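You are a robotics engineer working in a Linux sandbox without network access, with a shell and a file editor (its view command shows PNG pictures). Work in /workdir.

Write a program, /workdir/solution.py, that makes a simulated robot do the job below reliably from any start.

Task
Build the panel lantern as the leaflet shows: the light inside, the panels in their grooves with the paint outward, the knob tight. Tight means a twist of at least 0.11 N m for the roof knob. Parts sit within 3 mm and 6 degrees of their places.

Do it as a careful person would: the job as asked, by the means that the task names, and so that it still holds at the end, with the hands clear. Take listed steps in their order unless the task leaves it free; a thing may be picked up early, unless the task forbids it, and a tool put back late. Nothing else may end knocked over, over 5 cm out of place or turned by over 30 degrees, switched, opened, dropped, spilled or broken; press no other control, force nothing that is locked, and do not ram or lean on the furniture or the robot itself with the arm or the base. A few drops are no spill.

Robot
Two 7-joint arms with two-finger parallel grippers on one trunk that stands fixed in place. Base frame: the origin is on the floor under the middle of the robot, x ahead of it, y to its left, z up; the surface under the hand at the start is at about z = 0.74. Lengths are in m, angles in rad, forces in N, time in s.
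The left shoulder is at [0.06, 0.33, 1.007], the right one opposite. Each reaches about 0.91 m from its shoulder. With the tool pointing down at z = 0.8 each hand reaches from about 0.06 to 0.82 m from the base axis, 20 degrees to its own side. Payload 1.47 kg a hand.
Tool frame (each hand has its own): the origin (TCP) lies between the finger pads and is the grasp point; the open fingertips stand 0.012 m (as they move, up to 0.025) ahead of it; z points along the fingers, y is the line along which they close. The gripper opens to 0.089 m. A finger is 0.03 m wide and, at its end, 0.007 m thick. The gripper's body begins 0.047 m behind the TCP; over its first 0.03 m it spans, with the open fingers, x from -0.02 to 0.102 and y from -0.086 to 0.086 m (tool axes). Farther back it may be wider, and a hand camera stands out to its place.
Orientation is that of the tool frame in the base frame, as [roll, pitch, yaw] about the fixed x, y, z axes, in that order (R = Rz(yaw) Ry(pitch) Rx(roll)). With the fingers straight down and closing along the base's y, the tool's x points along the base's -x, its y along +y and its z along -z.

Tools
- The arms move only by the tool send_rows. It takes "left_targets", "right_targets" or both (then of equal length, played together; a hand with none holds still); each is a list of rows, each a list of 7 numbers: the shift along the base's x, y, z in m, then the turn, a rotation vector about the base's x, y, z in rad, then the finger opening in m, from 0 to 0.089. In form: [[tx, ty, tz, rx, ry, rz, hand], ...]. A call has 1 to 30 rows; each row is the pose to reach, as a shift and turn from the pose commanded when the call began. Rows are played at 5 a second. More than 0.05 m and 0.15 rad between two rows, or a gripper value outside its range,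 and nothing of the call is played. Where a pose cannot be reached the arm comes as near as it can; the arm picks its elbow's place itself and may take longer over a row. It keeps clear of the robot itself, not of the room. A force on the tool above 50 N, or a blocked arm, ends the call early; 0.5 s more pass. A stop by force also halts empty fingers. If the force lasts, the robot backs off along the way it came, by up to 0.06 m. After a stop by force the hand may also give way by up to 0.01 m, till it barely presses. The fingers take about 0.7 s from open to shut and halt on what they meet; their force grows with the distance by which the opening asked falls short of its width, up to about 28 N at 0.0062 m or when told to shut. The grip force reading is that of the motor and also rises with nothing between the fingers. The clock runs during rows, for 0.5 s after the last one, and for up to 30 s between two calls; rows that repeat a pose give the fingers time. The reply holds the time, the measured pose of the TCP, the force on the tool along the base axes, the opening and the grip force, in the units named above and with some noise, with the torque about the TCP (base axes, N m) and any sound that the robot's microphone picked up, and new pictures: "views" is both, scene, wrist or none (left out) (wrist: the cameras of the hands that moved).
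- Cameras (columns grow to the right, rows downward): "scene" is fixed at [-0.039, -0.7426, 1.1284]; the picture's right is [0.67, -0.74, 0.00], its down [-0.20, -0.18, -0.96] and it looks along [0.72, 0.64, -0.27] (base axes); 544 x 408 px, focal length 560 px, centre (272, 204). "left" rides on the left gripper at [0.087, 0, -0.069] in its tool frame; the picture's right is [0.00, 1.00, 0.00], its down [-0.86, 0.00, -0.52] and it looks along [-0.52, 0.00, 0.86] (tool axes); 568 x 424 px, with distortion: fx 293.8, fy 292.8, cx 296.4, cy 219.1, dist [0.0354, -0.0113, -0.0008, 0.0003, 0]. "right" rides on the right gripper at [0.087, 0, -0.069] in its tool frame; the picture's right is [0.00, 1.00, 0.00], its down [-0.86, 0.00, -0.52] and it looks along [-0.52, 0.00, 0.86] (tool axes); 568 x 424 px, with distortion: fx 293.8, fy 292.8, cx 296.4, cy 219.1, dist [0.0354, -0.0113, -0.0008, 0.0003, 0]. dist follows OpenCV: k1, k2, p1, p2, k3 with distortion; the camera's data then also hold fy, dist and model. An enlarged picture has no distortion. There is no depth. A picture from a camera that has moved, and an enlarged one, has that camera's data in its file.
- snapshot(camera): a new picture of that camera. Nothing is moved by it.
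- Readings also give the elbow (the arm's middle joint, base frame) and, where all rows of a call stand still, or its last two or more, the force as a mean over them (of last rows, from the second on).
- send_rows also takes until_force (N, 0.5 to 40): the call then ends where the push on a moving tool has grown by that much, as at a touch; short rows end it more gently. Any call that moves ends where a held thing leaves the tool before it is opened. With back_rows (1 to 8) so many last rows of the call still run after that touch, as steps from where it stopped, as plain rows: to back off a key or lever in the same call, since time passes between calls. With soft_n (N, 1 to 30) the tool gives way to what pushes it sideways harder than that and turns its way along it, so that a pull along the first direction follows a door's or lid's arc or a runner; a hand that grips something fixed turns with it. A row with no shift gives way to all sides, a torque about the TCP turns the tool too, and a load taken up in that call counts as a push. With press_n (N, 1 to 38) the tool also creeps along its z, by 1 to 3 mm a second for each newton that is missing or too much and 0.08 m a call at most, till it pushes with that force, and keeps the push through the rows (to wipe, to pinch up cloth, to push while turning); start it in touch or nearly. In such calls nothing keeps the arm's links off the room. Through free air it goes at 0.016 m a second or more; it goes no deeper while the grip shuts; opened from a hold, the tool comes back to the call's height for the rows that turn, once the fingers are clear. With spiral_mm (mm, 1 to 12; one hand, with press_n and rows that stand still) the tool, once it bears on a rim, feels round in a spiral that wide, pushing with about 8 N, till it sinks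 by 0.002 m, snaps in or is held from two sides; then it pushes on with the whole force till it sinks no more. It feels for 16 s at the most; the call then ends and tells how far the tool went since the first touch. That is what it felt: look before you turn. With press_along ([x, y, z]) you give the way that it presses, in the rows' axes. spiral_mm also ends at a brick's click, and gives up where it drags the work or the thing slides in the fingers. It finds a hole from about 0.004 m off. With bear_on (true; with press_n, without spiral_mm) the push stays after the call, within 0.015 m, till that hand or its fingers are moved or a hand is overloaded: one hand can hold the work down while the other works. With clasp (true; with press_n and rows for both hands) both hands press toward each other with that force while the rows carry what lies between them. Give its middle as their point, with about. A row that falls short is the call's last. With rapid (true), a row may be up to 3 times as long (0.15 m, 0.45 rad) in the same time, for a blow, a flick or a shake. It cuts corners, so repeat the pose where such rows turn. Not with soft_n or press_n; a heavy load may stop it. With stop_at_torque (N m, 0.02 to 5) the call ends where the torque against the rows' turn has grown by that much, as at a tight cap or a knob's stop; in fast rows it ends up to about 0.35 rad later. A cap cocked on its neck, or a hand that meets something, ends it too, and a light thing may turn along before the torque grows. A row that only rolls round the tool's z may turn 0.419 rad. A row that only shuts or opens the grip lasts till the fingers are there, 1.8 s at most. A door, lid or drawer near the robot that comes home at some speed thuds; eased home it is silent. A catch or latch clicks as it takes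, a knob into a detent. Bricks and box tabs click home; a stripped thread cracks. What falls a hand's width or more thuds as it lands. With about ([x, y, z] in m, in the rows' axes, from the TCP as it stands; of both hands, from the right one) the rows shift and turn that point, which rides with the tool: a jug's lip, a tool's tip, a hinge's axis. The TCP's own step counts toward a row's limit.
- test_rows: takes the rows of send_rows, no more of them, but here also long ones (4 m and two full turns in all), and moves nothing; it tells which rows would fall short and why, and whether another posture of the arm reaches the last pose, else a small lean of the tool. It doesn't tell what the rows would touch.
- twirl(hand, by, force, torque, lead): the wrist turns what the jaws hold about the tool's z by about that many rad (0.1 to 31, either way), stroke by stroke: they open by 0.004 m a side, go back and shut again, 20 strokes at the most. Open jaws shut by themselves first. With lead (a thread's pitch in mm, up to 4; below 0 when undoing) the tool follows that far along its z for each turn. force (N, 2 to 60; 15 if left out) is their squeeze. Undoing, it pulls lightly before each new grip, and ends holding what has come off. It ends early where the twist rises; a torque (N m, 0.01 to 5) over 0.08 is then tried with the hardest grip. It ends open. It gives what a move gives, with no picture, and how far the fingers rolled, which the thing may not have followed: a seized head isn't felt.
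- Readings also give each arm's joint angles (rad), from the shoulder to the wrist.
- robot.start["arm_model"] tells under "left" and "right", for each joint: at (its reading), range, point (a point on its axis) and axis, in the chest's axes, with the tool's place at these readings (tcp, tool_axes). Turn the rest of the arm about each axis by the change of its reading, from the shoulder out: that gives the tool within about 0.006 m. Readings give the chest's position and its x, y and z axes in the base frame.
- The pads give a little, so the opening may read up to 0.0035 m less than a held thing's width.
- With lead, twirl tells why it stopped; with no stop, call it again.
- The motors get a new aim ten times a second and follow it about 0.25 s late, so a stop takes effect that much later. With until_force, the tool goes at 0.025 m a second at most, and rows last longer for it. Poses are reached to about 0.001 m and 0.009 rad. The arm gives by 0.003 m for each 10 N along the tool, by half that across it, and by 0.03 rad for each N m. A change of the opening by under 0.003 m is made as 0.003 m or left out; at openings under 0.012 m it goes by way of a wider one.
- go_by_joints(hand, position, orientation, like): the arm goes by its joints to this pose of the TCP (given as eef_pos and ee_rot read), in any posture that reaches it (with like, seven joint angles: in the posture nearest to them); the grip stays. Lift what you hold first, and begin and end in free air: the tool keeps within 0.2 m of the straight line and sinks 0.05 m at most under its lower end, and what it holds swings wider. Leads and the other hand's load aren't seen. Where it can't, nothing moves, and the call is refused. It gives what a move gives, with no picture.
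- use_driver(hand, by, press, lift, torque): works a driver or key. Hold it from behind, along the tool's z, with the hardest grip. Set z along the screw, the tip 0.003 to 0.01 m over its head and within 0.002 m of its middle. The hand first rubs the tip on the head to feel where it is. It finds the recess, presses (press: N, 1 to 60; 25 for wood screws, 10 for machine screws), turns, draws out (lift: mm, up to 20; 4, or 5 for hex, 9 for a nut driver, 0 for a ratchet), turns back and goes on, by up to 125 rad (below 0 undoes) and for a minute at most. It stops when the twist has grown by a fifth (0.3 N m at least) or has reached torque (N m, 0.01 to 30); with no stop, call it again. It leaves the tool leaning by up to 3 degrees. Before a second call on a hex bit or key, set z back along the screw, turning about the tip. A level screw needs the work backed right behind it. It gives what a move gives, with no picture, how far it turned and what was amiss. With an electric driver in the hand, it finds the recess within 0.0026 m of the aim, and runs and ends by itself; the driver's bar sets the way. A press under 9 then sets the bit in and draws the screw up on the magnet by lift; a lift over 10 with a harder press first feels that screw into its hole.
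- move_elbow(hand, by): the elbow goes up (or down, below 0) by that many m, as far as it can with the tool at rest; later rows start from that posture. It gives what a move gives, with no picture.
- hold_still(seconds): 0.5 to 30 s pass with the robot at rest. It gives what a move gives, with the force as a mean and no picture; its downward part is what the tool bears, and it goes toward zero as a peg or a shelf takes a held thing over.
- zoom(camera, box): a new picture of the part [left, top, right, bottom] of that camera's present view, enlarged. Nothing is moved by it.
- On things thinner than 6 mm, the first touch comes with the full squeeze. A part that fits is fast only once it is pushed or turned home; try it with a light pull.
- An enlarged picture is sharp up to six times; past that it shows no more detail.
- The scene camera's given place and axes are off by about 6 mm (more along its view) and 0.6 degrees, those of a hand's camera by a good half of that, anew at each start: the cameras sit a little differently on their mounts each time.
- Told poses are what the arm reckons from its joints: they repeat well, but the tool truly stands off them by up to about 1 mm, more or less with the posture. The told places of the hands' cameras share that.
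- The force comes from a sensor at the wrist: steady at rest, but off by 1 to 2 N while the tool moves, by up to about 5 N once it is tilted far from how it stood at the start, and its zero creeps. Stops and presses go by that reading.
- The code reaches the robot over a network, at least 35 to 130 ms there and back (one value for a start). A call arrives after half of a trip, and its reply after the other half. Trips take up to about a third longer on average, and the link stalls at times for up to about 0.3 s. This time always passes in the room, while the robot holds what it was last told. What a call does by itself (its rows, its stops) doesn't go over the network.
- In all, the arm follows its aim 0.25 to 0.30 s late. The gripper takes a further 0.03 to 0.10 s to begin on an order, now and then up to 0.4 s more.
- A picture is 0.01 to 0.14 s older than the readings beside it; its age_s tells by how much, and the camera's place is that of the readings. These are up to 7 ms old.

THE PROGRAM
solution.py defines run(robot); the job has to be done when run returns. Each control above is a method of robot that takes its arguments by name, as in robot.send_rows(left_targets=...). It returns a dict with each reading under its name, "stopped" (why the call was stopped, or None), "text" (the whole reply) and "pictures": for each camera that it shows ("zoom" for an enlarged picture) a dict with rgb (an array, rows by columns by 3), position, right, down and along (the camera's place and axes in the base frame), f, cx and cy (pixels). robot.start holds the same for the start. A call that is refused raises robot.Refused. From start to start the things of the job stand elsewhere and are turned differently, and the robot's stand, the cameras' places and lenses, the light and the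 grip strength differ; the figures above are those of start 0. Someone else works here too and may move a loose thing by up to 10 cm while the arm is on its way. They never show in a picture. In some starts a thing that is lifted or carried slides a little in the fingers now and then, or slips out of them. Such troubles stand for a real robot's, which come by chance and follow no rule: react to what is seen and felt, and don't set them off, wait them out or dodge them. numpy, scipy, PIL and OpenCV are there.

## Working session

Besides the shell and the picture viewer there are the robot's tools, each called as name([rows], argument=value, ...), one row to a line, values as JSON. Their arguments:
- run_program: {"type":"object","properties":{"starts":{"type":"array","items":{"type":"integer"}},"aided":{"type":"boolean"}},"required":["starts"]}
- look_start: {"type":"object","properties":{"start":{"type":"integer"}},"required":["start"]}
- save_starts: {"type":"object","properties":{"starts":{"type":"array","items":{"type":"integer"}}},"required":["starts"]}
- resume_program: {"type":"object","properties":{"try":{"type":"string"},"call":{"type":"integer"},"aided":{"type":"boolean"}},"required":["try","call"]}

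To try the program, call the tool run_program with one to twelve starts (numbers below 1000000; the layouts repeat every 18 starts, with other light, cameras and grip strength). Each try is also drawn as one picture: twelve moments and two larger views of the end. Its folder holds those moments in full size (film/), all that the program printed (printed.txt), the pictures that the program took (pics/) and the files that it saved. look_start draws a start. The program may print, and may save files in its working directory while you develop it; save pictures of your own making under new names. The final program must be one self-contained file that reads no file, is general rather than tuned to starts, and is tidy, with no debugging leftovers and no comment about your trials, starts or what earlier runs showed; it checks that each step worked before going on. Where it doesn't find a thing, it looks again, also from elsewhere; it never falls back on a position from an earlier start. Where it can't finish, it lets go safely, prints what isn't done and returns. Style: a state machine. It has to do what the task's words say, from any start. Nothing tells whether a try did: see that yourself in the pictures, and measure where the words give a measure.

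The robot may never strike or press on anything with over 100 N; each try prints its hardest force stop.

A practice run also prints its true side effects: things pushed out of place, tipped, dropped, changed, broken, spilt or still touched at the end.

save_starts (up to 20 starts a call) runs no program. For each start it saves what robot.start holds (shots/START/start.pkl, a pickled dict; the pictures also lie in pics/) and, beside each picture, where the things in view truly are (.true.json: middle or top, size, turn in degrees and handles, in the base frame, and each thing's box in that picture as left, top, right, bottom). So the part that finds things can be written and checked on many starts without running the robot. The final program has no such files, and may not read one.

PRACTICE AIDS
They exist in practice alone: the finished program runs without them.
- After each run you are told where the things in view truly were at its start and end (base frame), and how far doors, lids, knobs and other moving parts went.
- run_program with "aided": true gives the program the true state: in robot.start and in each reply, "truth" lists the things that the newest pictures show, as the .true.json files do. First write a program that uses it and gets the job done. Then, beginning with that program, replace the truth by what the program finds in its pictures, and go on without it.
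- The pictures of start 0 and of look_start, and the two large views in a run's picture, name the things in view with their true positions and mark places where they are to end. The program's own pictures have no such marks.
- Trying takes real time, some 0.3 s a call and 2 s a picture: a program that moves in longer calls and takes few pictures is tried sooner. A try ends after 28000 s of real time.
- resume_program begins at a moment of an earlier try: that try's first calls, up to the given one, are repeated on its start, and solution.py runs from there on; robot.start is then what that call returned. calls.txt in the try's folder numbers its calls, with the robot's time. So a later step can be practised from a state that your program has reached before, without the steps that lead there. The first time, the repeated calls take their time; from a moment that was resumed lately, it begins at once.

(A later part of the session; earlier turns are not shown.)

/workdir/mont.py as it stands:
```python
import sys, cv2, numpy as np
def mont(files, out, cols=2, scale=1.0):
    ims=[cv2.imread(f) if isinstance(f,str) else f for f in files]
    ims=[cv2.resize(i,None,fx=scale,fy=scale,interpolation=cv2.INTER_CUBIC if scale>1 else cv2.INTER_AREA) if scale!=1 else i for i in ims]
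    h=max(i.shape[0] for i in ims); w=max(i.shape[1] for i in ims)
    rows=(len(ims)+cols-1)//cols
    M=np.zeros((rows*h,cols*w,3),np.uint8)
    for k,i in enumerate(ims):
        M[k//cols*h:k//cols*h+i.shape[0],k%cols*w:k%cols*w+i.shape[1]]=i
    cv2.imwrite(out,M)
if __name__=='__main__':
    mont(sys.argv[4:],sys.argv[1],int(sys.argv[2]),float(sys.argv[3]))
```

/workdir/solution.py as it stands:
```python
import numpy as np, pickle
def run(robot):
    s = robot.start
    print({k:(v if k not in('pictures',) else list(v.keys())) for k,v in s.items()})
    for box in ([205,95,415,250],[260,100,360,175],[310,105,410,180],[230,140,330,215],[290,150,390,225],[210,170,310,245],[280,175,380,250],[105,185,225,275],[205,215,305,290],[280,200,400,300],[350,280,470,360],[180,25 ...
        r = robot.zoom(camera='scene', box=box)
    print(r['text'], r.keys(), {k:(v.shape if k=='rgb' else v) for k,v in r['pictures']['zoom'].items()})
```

View /workdir/pics/a.png

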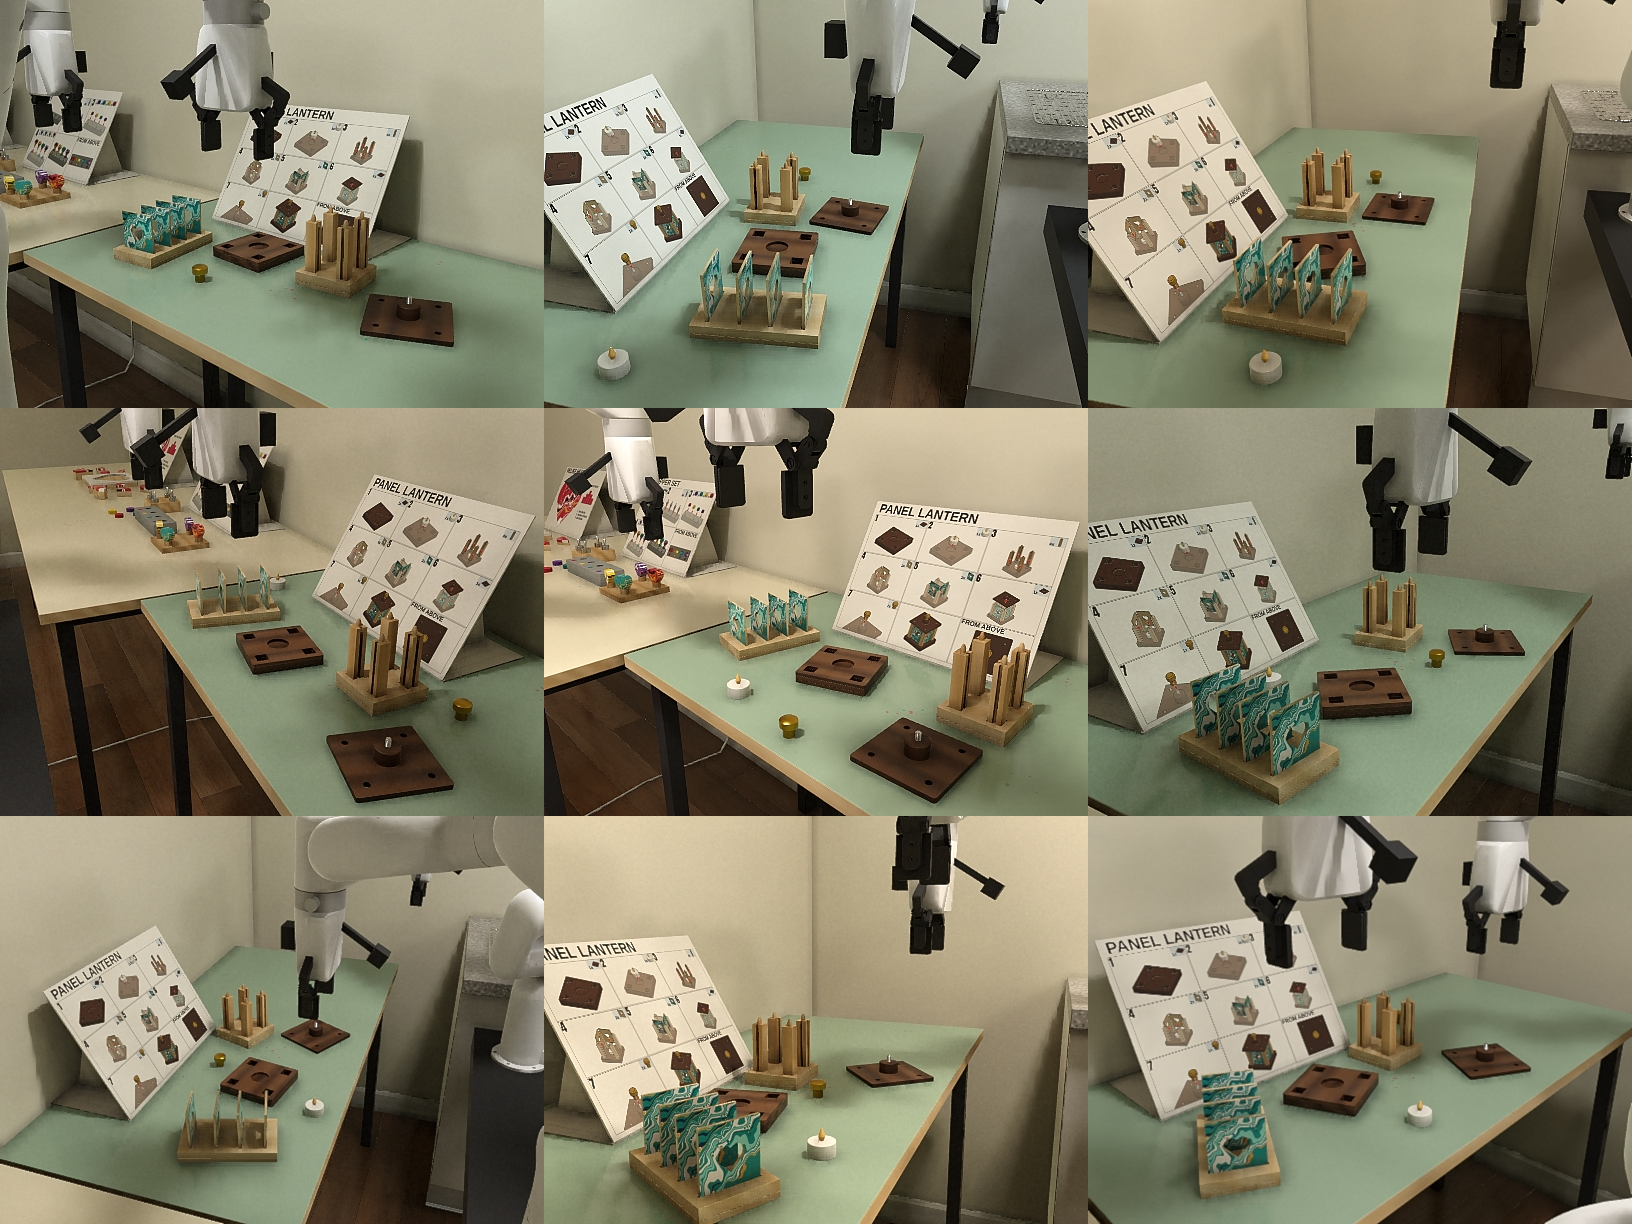

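View /workdir/pics/b.png

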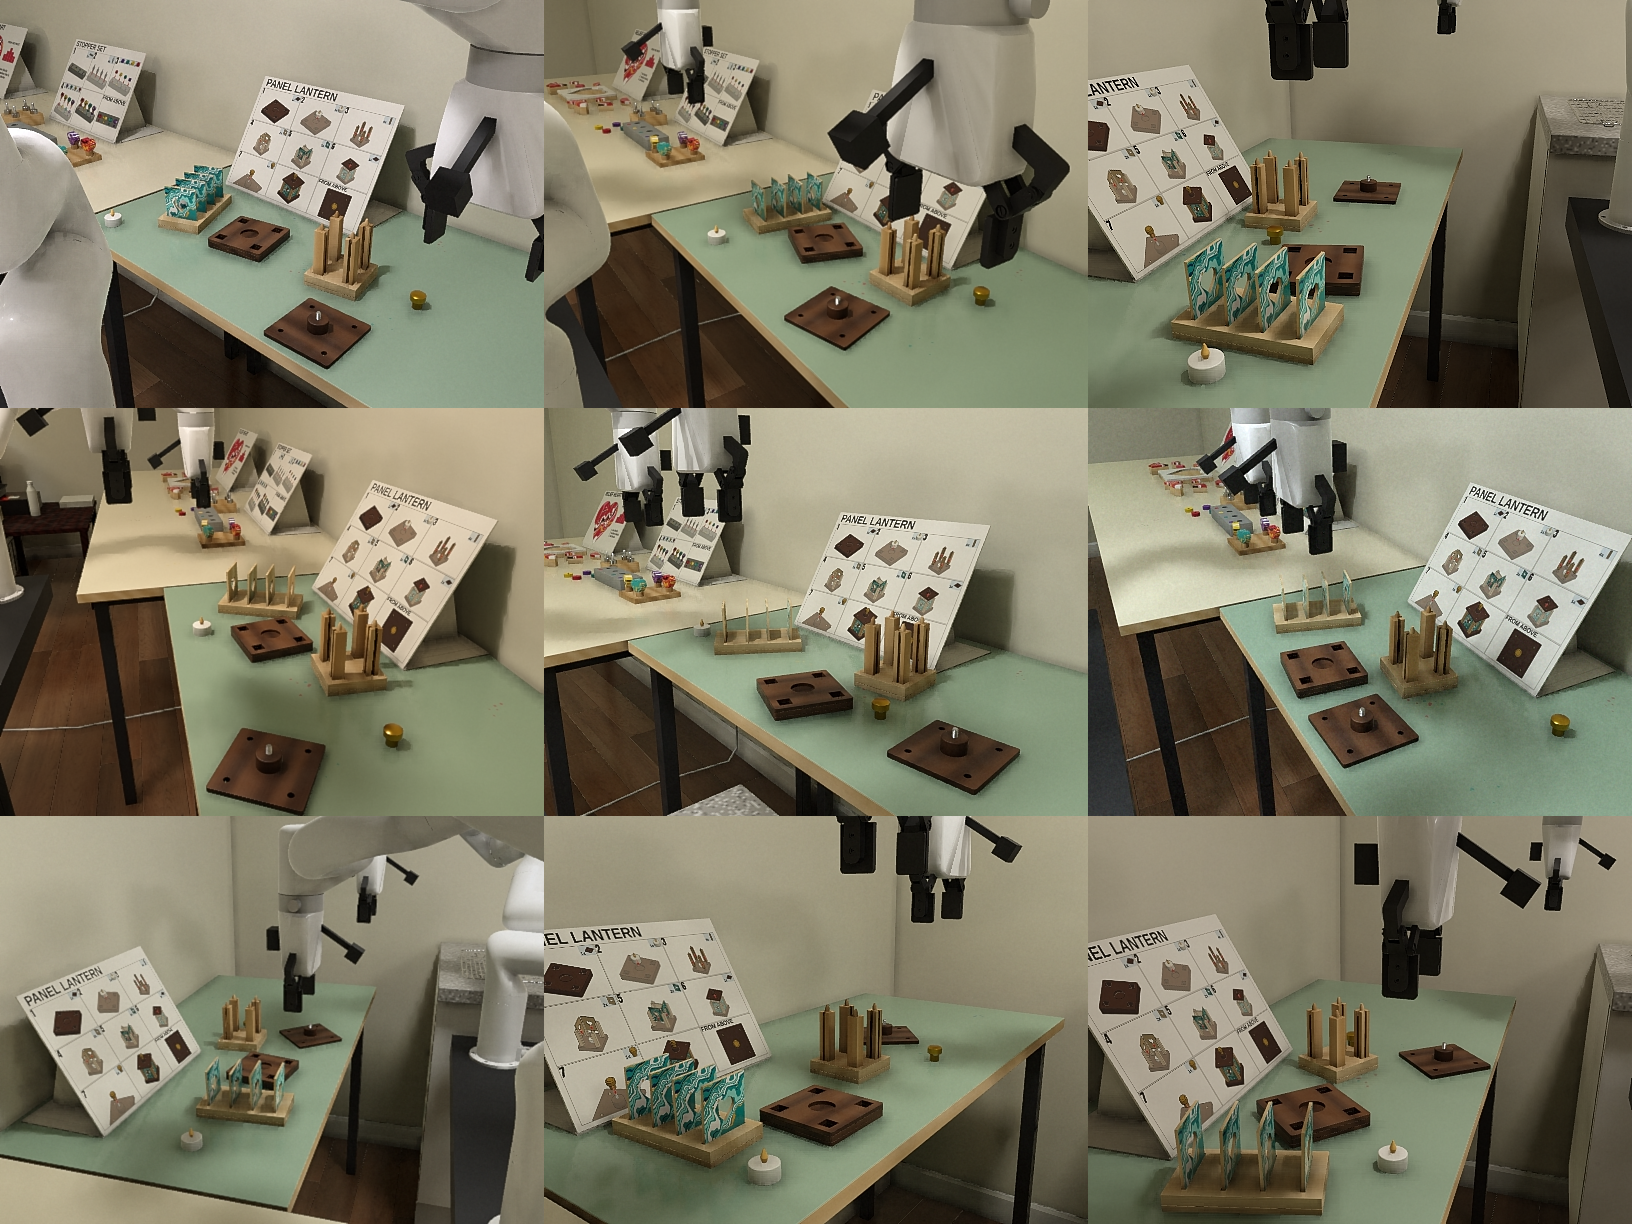

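```bash
cd /workdir && mkdir -p dev && cat > dev/truth.py <<'EOF'
import json,pickle,numpy as np
def load(s):
    th={}
    for c in('scene','left','right'):
        for t in json.load(open(f'/workdir/shots/{s}/pics/000_{c}.true.json'))['things']:
            th[(t['name'],tuple(t['centre']))]=t
    out={}
    for k in sorted(th): out.setdefault(k[0],[]).append(th[k])
    return out
def start(s): return pickle.load(open(f'/workdir/shots/{s}/start.pkl','rb'))
EOF
cd dev && python3 - <<'EOF'
from truth import *
L=np.array([.06,.33]);R=np.array([.06,-.33])
d=lambda p,S:np.linalg.norm(np.array(p[:2])-S)
for s in range(18):
    t=load(s)
    b=t['lantern base'][0]; y=np.radians(b['yaw'])
    sides=[np.array(b['centre'][:2])+.044*np.array([np.cos(y+k*np.pi/2),np.sin(y+k*np.pi/2)]) for k in range(4)]
    print(s,'base L%.3f R%.3f'%(d(b['centre'],L),d(b['centre'],R)),'sidesL',np.round(sorted(d(p,L) for p in sides),3),'panelsL',np.round([d(p['centre'],L) for p in t['poured panel']],3),'postR %.3f'%max(d(p['centre'],R) for p in t['grooved post']),'knobR %.3f'%d(t['roof knob'][0]['centre'],R),'light L%.3f R%.3f'%(d(t['battery tea light'][0]['centre'],L),d(t['battery tea light'][0]['centre'],R)))
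for s in range(18):
    st=start(s); print(s,st['left_ee_rot'],st['left_joint angles'],st['right_ee_rot'],st['right_joint angles'])
EOF
cd ..; python3 mont.py pics/a.png 3 1 $(for i in 1 4 7; do echo shots/$i/pics/000_left.png; done) $(for i in 4 12 13; do echo shots/$i/pics/000_right.png; done)
```

```text
0 base L0.741 R0.708 sidesL [0.702 0.721 0.762 0.78 ] panelsL [0.522 0.562 0.599 0.642] postR 0.688 knobR 0.568 light L0.561 R0.798
1 base L0.731 R0.625 sidesL [0.7   0.702 0.762 0.764] panelsL [0.549 0.588 0.624 0.665] postR 0.679 knobR 0.654 light L0.704 R0.886
2 base L0.685 R0.656 sidesL [0.649 0.661 0.711 0.722] panelsL [0.542 0.587 0.629 0.674] postR 0.674 knobR 0.578 light L0.570 R0.813
3 base L0.625 R0.598 sidesL [0.585 0.607 0.645 0.665] panelsL [0.461 0.508 0.551 0.598] postR 0.650 knobR 0.669 light L0.665 R0.899
4 base L0.756 R0.687 sidesL [0.721 0.73  0.783 0.791] panelsL [0.603 0.65  0.692 0.739] postR 0.709 knobR 0.478 light L0.569 R0.569
5 base L0.647 R0.621 sidesL [0.605 0.635 0.662 0.689] panelsL [0.516 0.562 0.604 0.651] postR 0.664 knobR 0.513 light L0.755 R0.769
6 base L0.656 R0.620 sidesL [0.616 0.639 0.676 0.696] panelsL [0.501 0.539 0.574 0.613] postR 0.704 knobR 0.706 light L0.508 R0.539
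7 base L0.713 R0.694 sidesL [0.68  0.685 0.742 0.747] panelsL [0.502 0.548 0.59  0.636] postR 0.687 knobR 0.571 light L0.522 R0.593
8 base L0.721 R0.660 sidesL [0.684 0.699 0.745 0.759] panelsL [0.531 0.577 0.618 0.664] postR 0.684 knobR 0.760 light L0.612 R0.498
9 base L0.668 R0.648 sidesL [0.637 0.638 0.699 0.701] panelsL [0.55  0.586 0.619 0.657] postR 0.621 knobR 0.607 light L0.424 R0.728
10 base L0.689 R0.667 sidesL [0.646 0.682 0.7   0.732] panelsL [0.564 0.611 0.654 0.7  ] postR 0.672 knobR 0.693 light L0.466 R0.618
11 base L0.587 R0.594 sidesL [0.557 0.557 0.619 0.62 ] panelsL [0.473 0.519 0.559 0.606] postR 0.677 knobR 0.643 light L0.535 R0.792
12 base L0.714 R0.645 sidesL [0.682 0.685 0.744 0.747] panelsL [0.586 0.633 0.675 0.722] postR 0.733 knobR 0.688 light L0.564 R0.575
13 base L0.736 R0.522 sidesL [0.697 0.718 0.757 0.776] panelsL [0.588 0.634 0.677 0.724] postR 0.710 knobR 0.559 light L0.561 R0.782
14 base L0.567 R0.546 sidesL [0.53  0.546 0.591 0.605] panelsL [0.475 0.522 0.564 0.612] postR 0.673 knobR 0.699 light L0.715 R0.707
15 base L0.675 R0.574 sidesL [0.637 0.654 0.697 0.713] panelsL [0.513 0.552 0.589 0.631] postR 0.667 knobR 0.648 light L0.572 R0.789
16 base L0.575 R0.587 sidesL [0.538 0.553 0.6   0.613] panelsL [0.555 0.599 0.639 0.684] postR 0.616 knobR 0.467 light L0.462 R0.672
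17 base L0.702 R0.638 sidesL [0.658 0.699 0.707 0.746] panelsL [0.563 0.599 0.632 0.67 ] postR 0.662 knobR 0.638 light L0.535 R0.553
0 [-3.14, 0.003, -3.14] [0.682, -0.269, -0.253, 2.182, -0.072, 1.218, -2.679] [3.142, 0.0, 3.14] [1.611, -0.548, -1.121, 2.091, -0.503, 1.342, -2.461]
1 [-3.14, 0.0, -3.14] [0.492, -0.054, 0.056, 1.88, 0.003, 1.316, -2.592] [-3.141, 0.0, -3.142] [-0.529, -0.279, -0.293, 2.047, -0.082, 1.365, 2.346]
2 [-3.142, 0.0, -3.142] [1.058, -0.356, -0.372, 2.021, -0.129, 1.456, -2.419] [3.141, 0.0, 3.142] [-0.934, -0.271, 0.14, 2.063, 0.038, 1.346, 2.334]
3 [3.141, 0.0, 3.14] [0.668, -0.361, -0.279, 2.197, -0.101, 1.293, -2.709] [-3.142, 0.0, 3.14] [1.377, -0.602, -0.803, 2.143, -0.422, 1.454, -2.419]
4 [-3.142, 0.0, 3.141] [1.796, -0.56, -1.288, 2.04, -0.555, 1.318, -2.431] [-3.141, 0.0, 3.141] [1.326, -0.703, -0.728, 2.096, -0.443, 1.606, -2.429]
5 [3.141, -0.002, 3.141] [0.698, -0.185, -0.225, 2.112, -0.044, 1.213, -2.649] [-3.142, 0.0, 3.141] [-0.915, -0.271, 0.145, 2.059, 0.038, 1.349, 2.358]
6 [3.142, 0.0, 3.14] [0.707, -0.206, -0.23, 1.995, -0.047, 1.347, -2.651] [3.142, 0.0, 3.142] [-0.911, -0.269, 0.147, 2.117, 0.04, 1.29, 2.36]
7 [-3.141, 0.0, 3.141] [1.065, -0.403, -0.387, 2.051, -0.15, 1.47, -2.421] [-3.142, 0.0, 3.138] [1.435, -0.443, -0.895, 2.194, -0.36, 1.255, -2.435]
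8 [3.142, 0.0, -3.142] [0.686, -0.265, -0.241, 2.0, -0.063, 1.4, -2.677] [3.141, 0.0, 3.138] [1.758, -0.742, -1.218, 2.035, -0.693, 1.45, -2.388]
9 [3.142, 0.0, -3.141] [-0.691, -0.251, -0.056, 2.211, -0.016, 1.182, 2.402] [-3.142, -0.002, 3.142] [-0.7, -0.267, -0.04, 2.032, -0.012, 1.377, 2.405]
10 [3.14, 0.0, 3.14] [0.845, -0.19, -0.344, 1.97, -0.066, 1.351, -2.621] [-3.142, 0.0, -3.141] [-0.927, -0.264, 0.141, 1.953, 0.037, 1.45, 2.347]
11 [3.142, 0.0, 3.141] [1.171, -0.394, -0.822, 1.995, -0.288, 1.429, -2.71] [-3.142, 0.0, 3.142] [-0.215, 0.15, -0.55, 1.593, 0.079, 1.421, 2.372]
12 [3.14, 0.003, 3.14] [2.211, -0.634, -1.632, 1.787, -0.653, 1.36, -2.419] [3.141, 0.0, 3.142] [1.36, -0.63, -0.757, 2.068, -0.417, 1.562, -2.431]
13 [-3.141, 0.0, 3.142] [0.559, -0.108, -0.045, 1.997, -0.005, 1.253, -2.627] [-3.141, 0.002, 3.142] [1.381, -0.593, -0.801, 2.126, -0.415, 1.463, -2.421]
14 [-3.141, 0.002, 3.142] [1.768, -0.559, -1.264, 2.035, -0.546, 1.332, -2.443] [-3.141, 0.002, -3.142] [0.747, -0.134, -0.232, 1.969, -0.031, 1.302, -2.616]
15 [3.141, -0.001, 3.141] [0.71, -0.129, -0.206, 2.056, -0.028, 1.215, -2.625] [3.141, 0.002, 3.14] [1.304, -0.749, -0.707, 2.117, -0.461, 1.632, -2.428]
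16 [3.14, 0.0, 3.142] [1.073, -0.501, -0.41, 2.117, -0.194, 1.492, -2.419] [3.142, 0.0, -3.142] [1.454, -0.297, -0.88, 2.046, -0.236, 1.295, -2.478]
17 [-3.142, 0.0, 3.142] [0.555, -0.112, -0.045, 2.018, -0.005, 1.236, -2.63] [3.142, 0.0, 3.14] [-0.241, -0.302, -0.497, 2.149, -0.148, 1.262, 2.47]
```

View /workdir/pics/a.png

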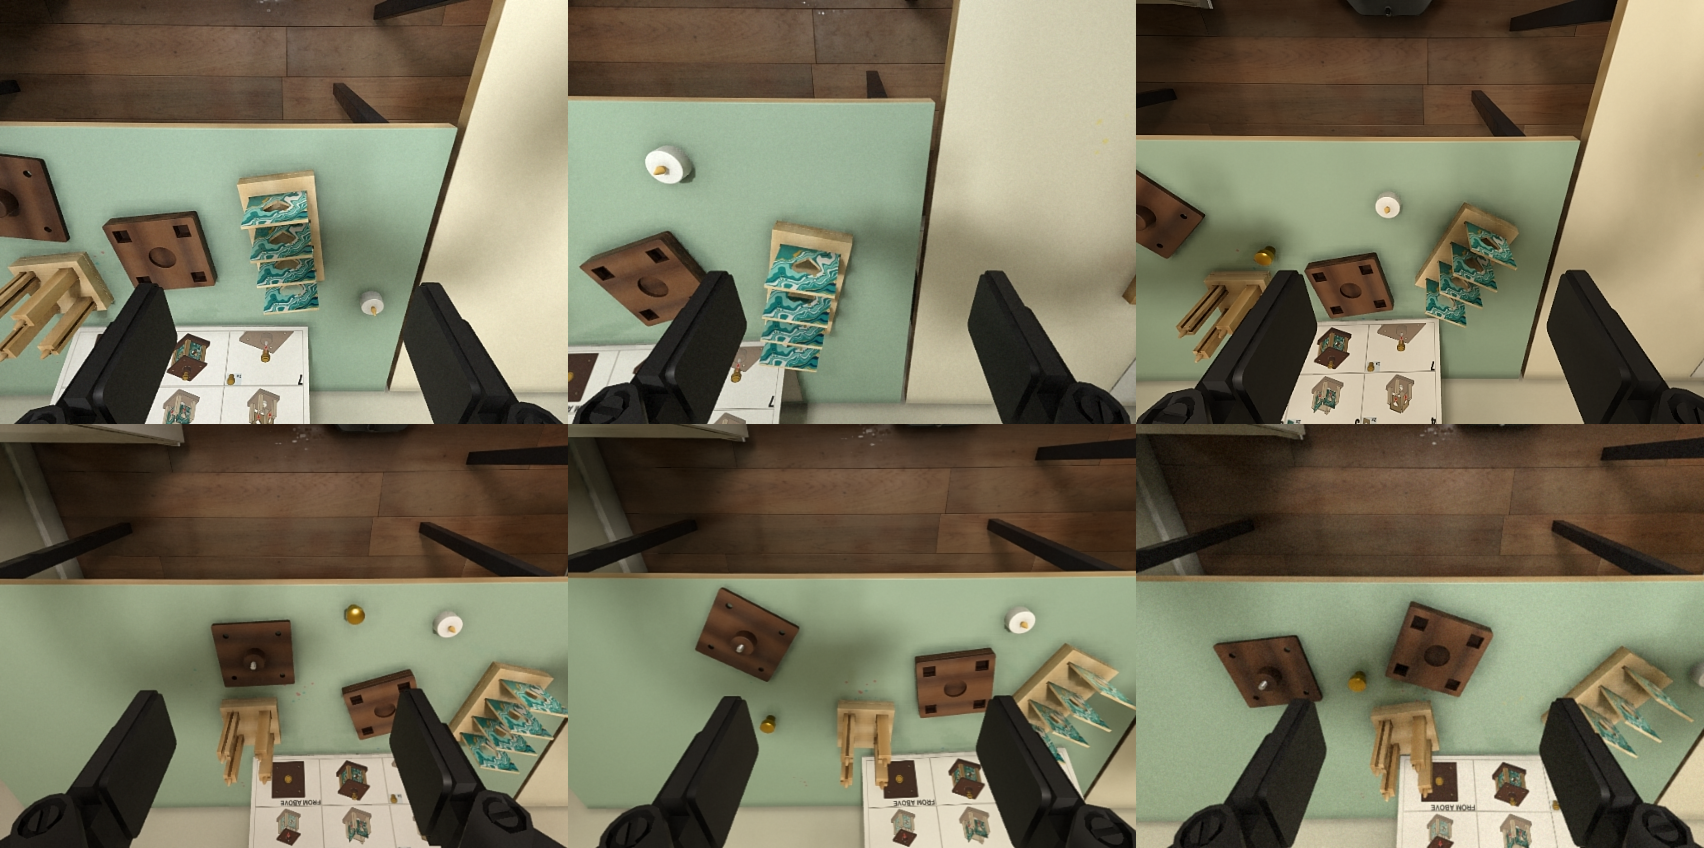

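```bash
cd /workdir && cat > dev/xlib.py <<'EOF'
import numpy as np, pickle, cv2
from scipy.spatial.transform import Rotation as Rot
DOWN=np.diag([-1.,1.,-1.])
def rz(a): return Rot.from_euler('z',a).as_matrix()
def ry(a): return Rot.from_euler('y',a).as_matrix()
def rx(a): return Rot.from_euler('x',a).as_matrix()
def ori(yaw,lean=0): return rz(np.radians(yaw))@ry(-np.radians(lean))@DOWN
class X:
    def __init__(s,robot):
        s.r=robot; s.last=robot.start; s.g={h:min(0.089,robot.start[h+'_finger_gap']) for h in('left','right')}; s.log=[]
    def pose(s,h):
        return np.array(s.last[h+'_eef_pos']),Rot.from_euler('xyz',s.last[h+'_ee_rot']).as_matrix()
    def rows(s,h,p=None,R=None,g=None,step=0.03,astep=0.12,turn=None):
        p0,R0=s.pose(h)
        d=np.zeros(3) if p is None else np.array(p)-p0
        w=np.zeros(3) if R is None else Rot.from_matrix(R@R0.T).as_rotvec()
        if turn is not None: w=np.array([0,0,np.radians(turn)])
        n=int(max(1,np.ceil(np.linalg.norm(d)/step),np.ceil(np.linalg.norm(w)/astep)))
        g=s.g[h] if g is None else g
        return [[*(d*k/n),*(w*k/n),g] for k in range(1,n+1)]
    def send(s,h,rows,**kw):
        r=s.r.send_rows(**{h+'_targets':[[float(v) for v in x] for x in rows]},**kw); s.last=r; s.g[h]=rows[-1][6]
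        if r['stopped']: print('STOPPED',r['stopped'])
        return r
    def go(s,h,p=None,R=None,g=None,step=0.03,astep=0.12,turn=None,**kw):
        rows=s.rows(h,p,R,g,step,astep,turn)
        while len(rows)>30:
            s.send(h,rows[:30],**kw); b=np.array(rows[29]); b[6]=0
            rows=[list(np.array(x)-b) for x in rows[30:]]
        return s.send(h,rows,**kw)
    def by(s,h,d,**kw): return s.go(h,s.pose(h)[0]+d,**kw)
    def grip(s,h,g): return s.send(h,[[0,0,0,0,0,0,g]])
    def show(s,h,tag=''):
        r=s.last; print(tag,h,r['time_s'],r[h+'_eef_pos'],r[h+'_ee_rot'],'F',r[h+'_contact_force'],'T',r[h+'_ft_torque'],'gap',r[h+'_finger_gap'],r[h+'_grasp_force'],'q',r[h+'_joint angles'])
    def keep(s,r,tag):
        s.log.append(dict(tag=tag,pic=list(r['pictures'].values())[0],state={k:v for k,v in s.last.items() if k not in('pictures',)},truth=r.get('truth')))
        return r
    def snap(s,c,tag=''): return s.keep(s.r.snapshot(camera=c),tag)
    def zoom(s,c,box,tag=''): return s.keep(s.r.zoom(camera=c,box=[int(b) for b in box]),tag)
    def zoom_at(s,h,P,size,tag=''):
        p,R=s.pose(h); c=p+R@[0.087,0,-0.069]; A=np.array([[0,1,0],[-0.8558,0,-0.5173],[-0.5173,0,0.8558]])@R.T
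        v=A@(np.array(P)-c); u=v[0]/v[2]*293.8+296.4; w=v[1]/v[2]*292.8+219.1; hw=size/v[2]*293.8/2
        box=[max(0,u-hw*4/3),max(0,w-hw),min(568,u+hw*4/3),min(424,w+hw)]
        return s.zoom(h,box,tag)
    def dump(s): pickle.dump(s.log,open('log.pkl','wb'))
def things(r,name): return [t for t in r['truth'] if t['name']==name]
EOF
cat > dev/e1.py <<'EOF'
def run(robot):
    x=X(robot); st=robot.start
    base=np.array(things(st,'lantern base')[0]['centre']); roof=np.array(things(st,'lantern roof')[0]['centre'])
    posts=np.array([t['centre'] for t in things(st,'grooved post')]); pb=posts.mean(0)
    knob=np.array(things(st,'roof knob')[0]['centre']); light=np.array(things(st,'battery tea light')[0]['centre'])
    panels=np.array([t['centre'] for t in things(st,'poured panel')])
    h='right'
    r=robot.test_rows(right_targets=[[0.05*k,0,0,0,0,0,0.089] for k in range(1,10)]); print(r)
    r=robot.test_rows(right_targets=[[0,0,0,0,0,0.3*k,0.089] for k in range(1,10)]); print(r)
    x.go('left',[0.35,0.35,1.0]); 
    r=x.go(h,[roof[0],roof[1],0.86],ori(-30,0)); print(r['text'])
    x.snap(h,'roof'); x.zoom_at(h,roof,0.17,'roof'); x.zoom_at(h,roof+[0,0,.01],0.06,'roof')
    x.go(h,[roof[0],roof[1],0.95])
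    x.go(h,[pb[0]+0.02,pb[1],0.93],ori(0,-10)); x.show(h)
    x.snap(h,'posts'); x.zoom_at(h,[*pb[:2],0.85],0.12,'posts')
    for p in posts: x.zoom_at(h,[*p[:2],0.85],0.045,'post')
    x.go(h,[base[0],base[1],0.93],ori(0,0)); x.show(h)
    x.go(h,[base[0],base[1],0.84],ori(0,0)); x.show(h)
    x.snap(h,'base'); x.zoom_at(h,base,0.17,'base'); x.zoom_at(h,base+[-.04,.04,.01],0.06,'base')
    x.go(h,[base[0],base[1],0.95])
    x.go(h,[0.4,-0.3,1.0])
    h='left'
    x.go(h,[panels[1][0],panels[1][1],0.90],ori(0,0)); x.show(h)
    x.snap(h,'panels'); x.zoom_at(h,panels[0],0.15,'panel');x.zoom_at(h,panels[0]+[0,0.03,-0.03],0.05,'panel')
    x.zoom_at(h,light,0.06,'light')
    x.dump()
EOF
cat dev/xlib.py dev/e1.py > solution.py
```

```text
(no output)
```

run_program(starts=[3], aided=true)

```text
start 3: the program ran to its end; ended at 22 s after 27 calls; force stops 0; side effects: none; picture: runs/003_start3/film.png
truly, at the start (base frame, m): lantern base middle [0.574, -0.025, 0.751], turned 171.0 degrees; battery tea light middle [0.723, 0.277, 0.758], turned 86.0 degrees; grooved post middle [0.633, -0.183, 0.806], turned -90.0 degrees; grooved post middle [0.633, -0.243, 0.806], turned 90.0 degrees; grooved post middle [0.693, -0.183, 0.806], turned 0.0 degrees; grooved post middle [0.693, -0.243, 0.806], turned -180.0 degrees; poured panel middle [0.499, 0.188, 0.792], turned -102.0 degrees; poured panel middle [0.545, 0.178, 0.792], turned -102.0 degrees; poured panel middle [0.587, 0.169, 0.792], turned -102.0 degrees; poured panel middle [0.633, 0.16, 0.792], turned -102.0 degrees; lantern roof middle [0.565, -0.362, 0.76], turned -14.0 degrees; roof knob middle [0.729, -0.324, 0.754], turned 134.0 degrees; slotted block middle [0.566, 0.174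, 0.751], turned -102.0 degrees; post block middle [0.663, -0.213, 0.752], turned -90.0 degrees
truly, at the end (base frame, m): lantern base middle [0.574, -0.025, 0.751], turned 171.0 degrees; battery tea light middle [0.723, 0.277, 0.758], turned 86.0 degrees; grooved post middle [0.633, -0.183, 0.806], turned -90.0 degrees; grooved post middle [0.633, -0.243, 0.806], turned 90.0 degrees; grooved post middle [0.693, -0.183, 0.806], turned 0.0 degrees; grooved post middle [0.693, -0.243, 0.806], turned -180.0 degrees; poured panel middle [0.499, 0.188, 0.792], turned -102.0 degrees; poured panel middle [0.545, 0.178, 0.792], turned -102.0 degrees; poured panel middle [0.587, 0.169, 0.792], turned -102.0 degrees; poured panel middle [0.633, 0.16, 0.792], turned -102.0 degrees; lantern roof middle [0.565, -0.362, 0.76], turned -14.0 degrees; roof knob middle [0.729, -0.324, 0.754], turned 134.0 degrees; slotted block middle [0.566, 0.174, 0.751], turned -102.0 degrees; post block middle [0.663, -0.213, 0.752], turned -90.0 degrees; lantern leaflet middle [0.865, -0.021, 0.873], turned -89.0 degrees
, 0.836]}, {'name': 'poured panel', 'centre': [0.545, 0.178, 0.792], 'size': [0.075, 0.004, 0.088], 'yaw': -102.0, 'tilt': 1, 'foot_top_z': [0.748, 0.836]}, {'name': 'poured panel', 'centre': [0.587, 0.169, 0.792], 'size': [0.075, 0.004, 0.088], 'yaw': -102.0, 'tilt': 1, 'foot_top_z': [0.748, 0.836]}, {'name': 'poured panel', 'centre': [0.633, 0.16, 0.792], 'size': [0.075, 0.004, 0.088], 'yaw': -102.0, 'tilt': 1, 'foot_top_z': [0.748, 0.836]}, {'name': 'lantern roof', 'centre': [0.565, -0.362, 0.76], 'size': [0.128, 0.128, 0.04], 'yaw': -14.0, 'tilt': 0, 'foot_top_z': [0.74, 0.78]}, {'name': 'roof knob', 'centre': [0.729, -0.324, 0.754], 'size': [0.028, 0.028, 0.029], 'yaw':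 134.0, 'tilt': 0, 'foot_top_z': [0.74, 0.769]}, {'name': 'slotted block', 'centre': [0.566, 0.174, 0.751], 'size': [0.1, 0.18, 0.022], 'yaw': -102.0, 'tilt': 0, 'foot_top_z': [0.74, 0.762]}, {'name': 'post block', 'centre': [0.663, -0.213, 0.752], 'size': [0.104, 0.104, 0.024], 'yaw': -90.0, 'tilt': 0, 'foot_top_z': [0.74, 0.764]}], 'pictures': {}}
time_s: 4.9
left_eef_pos: [0.3498, 0.3501, 1.0003]
left_ee_rot: [3.141, 0.0, 3.14]
left_contact_force: [0.1, 0.0, -0.1]
left_ft_torque: [0.0, 0.02, 0.01]
left_finger_gap: 0.0888
left_grasp_force: 0.1
left_joint angles: [0.49, -0.73, -0.436, 2.505, -0.293, 1.328, -2.915]
left_elbow: [-0.0699, 0.4251, 1.2571]
right_eef_pos: [0.5644, -0.3626, 0.8594]
right_ee_rot: [-3.141, 0.002, 2.618]
right_contact_force: [0.0, 0.0, 0.0]
right_ft_torque: [-0.02, 0.0, -0.01]
right_finger_gap: 0.0888
right_grasp_force: 0.1
right_joint angles: [2.079, -0.496, -2.047, 2.03, -0.55, 0.944, -2.299]
right_elbow: [0.179, -0.448, 1.253]
right joints allow a turn about the tool's z of: [5.585, -1.047]
chest position: [-0.0001, 0.0001, 1.0069]
chest axes: [[1.0, 0.0, 0.0], [0.0, 1.0, 0.0], [0.0, 0.0, 1.0]]
 right 8.7 [0.6834, -0.2141, 0.9301] [-3.14, -0.18, -3.14] F [-0.4, 0.4, 0.2] T [-0.08, -0.09, 0.0] gap 0.0888 0.0 q [2.916, -1.012, -2.176, 0.862, -0.695, 1.712, -2.69]
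 right 11.8 [0.5732, -0.0238, 0.9301] [3.138, 0.003, 3.138] F [0.1, 0.3, 0.1] T [-0.05, 0.02, 0.0] gap 0.0888 0.2 q [2.908, -0.745, -2.046, 1.501, -0.675, 1.306, -2.206]
 right 13.3 [0.5743, -0.0249, 0.8395] [3.141, 0.0, -3.138] F [0.1, 0.3, 0.0] T [-0.02, 0.03, 0.0] gap 0.0888 0.1 q [2.927, -0.852, -2.128, 1.599, -0.778, 1.141, -2.159]
 left 21.2 [0.5452, 0.1772, 0.8993] [3.14, -0.002, 3.142] F [-0.3, 0.1, -0.2] T [-0.01, -0.04, 0.0] gap 0.0888 0.1 q [0.698, 0.22, -0.417, 1.993, 0.106, 0.953, -2.915]
```

```bash
cd /workdir && python3 - <<'EOF'
import re
t=open('runs/003_start3/printed.txt').read().split('\n')
for l in t[:2]: print(l[:l.find("'truth'")][:2500]); print()
EOF
ls runs/003_start3 runs/003_start3/pics | tr '\n' ' '; cat runs/003_start3/calls.txt | tr '\n' ';'; P=runs/003_start3/pics;  python3 mont.py pics/a.png 3 1 $(ls $P/0*[1-9]_*.png $P/010_*png $P/020_*png 2>/dev/null| sort | head -9); python3 mont.py pics/b.png 3 1 $(ls $P/0*[1-9]_*.png $P/010_*png $P/020_*png 2>/dev/null| sort | tail -n +10)
```

```text
{'stopped': None, 'text': 'right hand would fall short: row 6, 7, 8, 9 (row 6: the arm is stretched; short by 0.005 m and 0.0 rad; no clear posture reaches the last pose from here)', 'right hand would fall short': 'row 6, 7, 8, 9 (row 6: the arm is stretched; short by 0.005 m and 0.0 rad; no clear posture reaches the last pose from here)', 

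{'stopped': None, 'text': "right hand would fall short: row 6, 7, 8, 9 (row 6: the arm would meet the robot's body; short by 0.0 m and 0.279 rad; another posture of the arm reaches the last pose)", 'right hand would fall short': "row 6, 7, 8, 9 (row 6: the arm would meet the robot's body; short by 0.0 m and 0.279 rad; another posture of the arm reaches the last pose)", 

runs/003_start3: calls.txt film film.png log.pkl pics printed.txt solution.py  runs/003_start3/pics: 000_left.json 000_left.png 000_right.json 000_right.png 000_scene.json 000_scene.png 005_right.json 005_right.png 006_zoom.json 006_zoom.png 008_zoom.json 008_zoom.png 011_right.json 011_right.png 012_zoom.json 012_zoom.png 013_zoom.json 013_zoom.png 014_zoom.json 014_zoom.png 015_zoom.json 015_zoom.png 016_zoom.json 016_zoom.png 020_right.json 020_right.png 021_zoom.json 021_zoom.png 022_zoom.json 022_zoom.png 027_left.json 027_left.png 028_zoom.json 028_zoom.png 029_zoom.json 029_zoom.png 030_zoom.json 030_zoom.png 1 0.2 s test_rows;2 0.3 s test_rows;3 2.1 s send_rows;4 4.9 s send_rows;5 5.0 s snapshot;6 5.1 s zoom;7 5.2 s zoom;8 6.7 s send_rows;9 8.7 s send_rows;10 8.8 s snapshot;11 8.9 s zoom;12 9.0 s zoom;13 9.1 s zoom;14 9.2 s zoom;15 9.4 s zoom;16 11.8 s send_rows;17 13.3 s send_rows;18 13.4 s snapshot;19 13.5 s zoom;20 13.6 s zoom;21 15.0 s send_rows;22 18.6 s send_rows;23 21.2 s send_rows;24 21.3 s snapshot;25 21.4 s zoom;26 21.6 s zoom;27 21.7 s zoom;
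```

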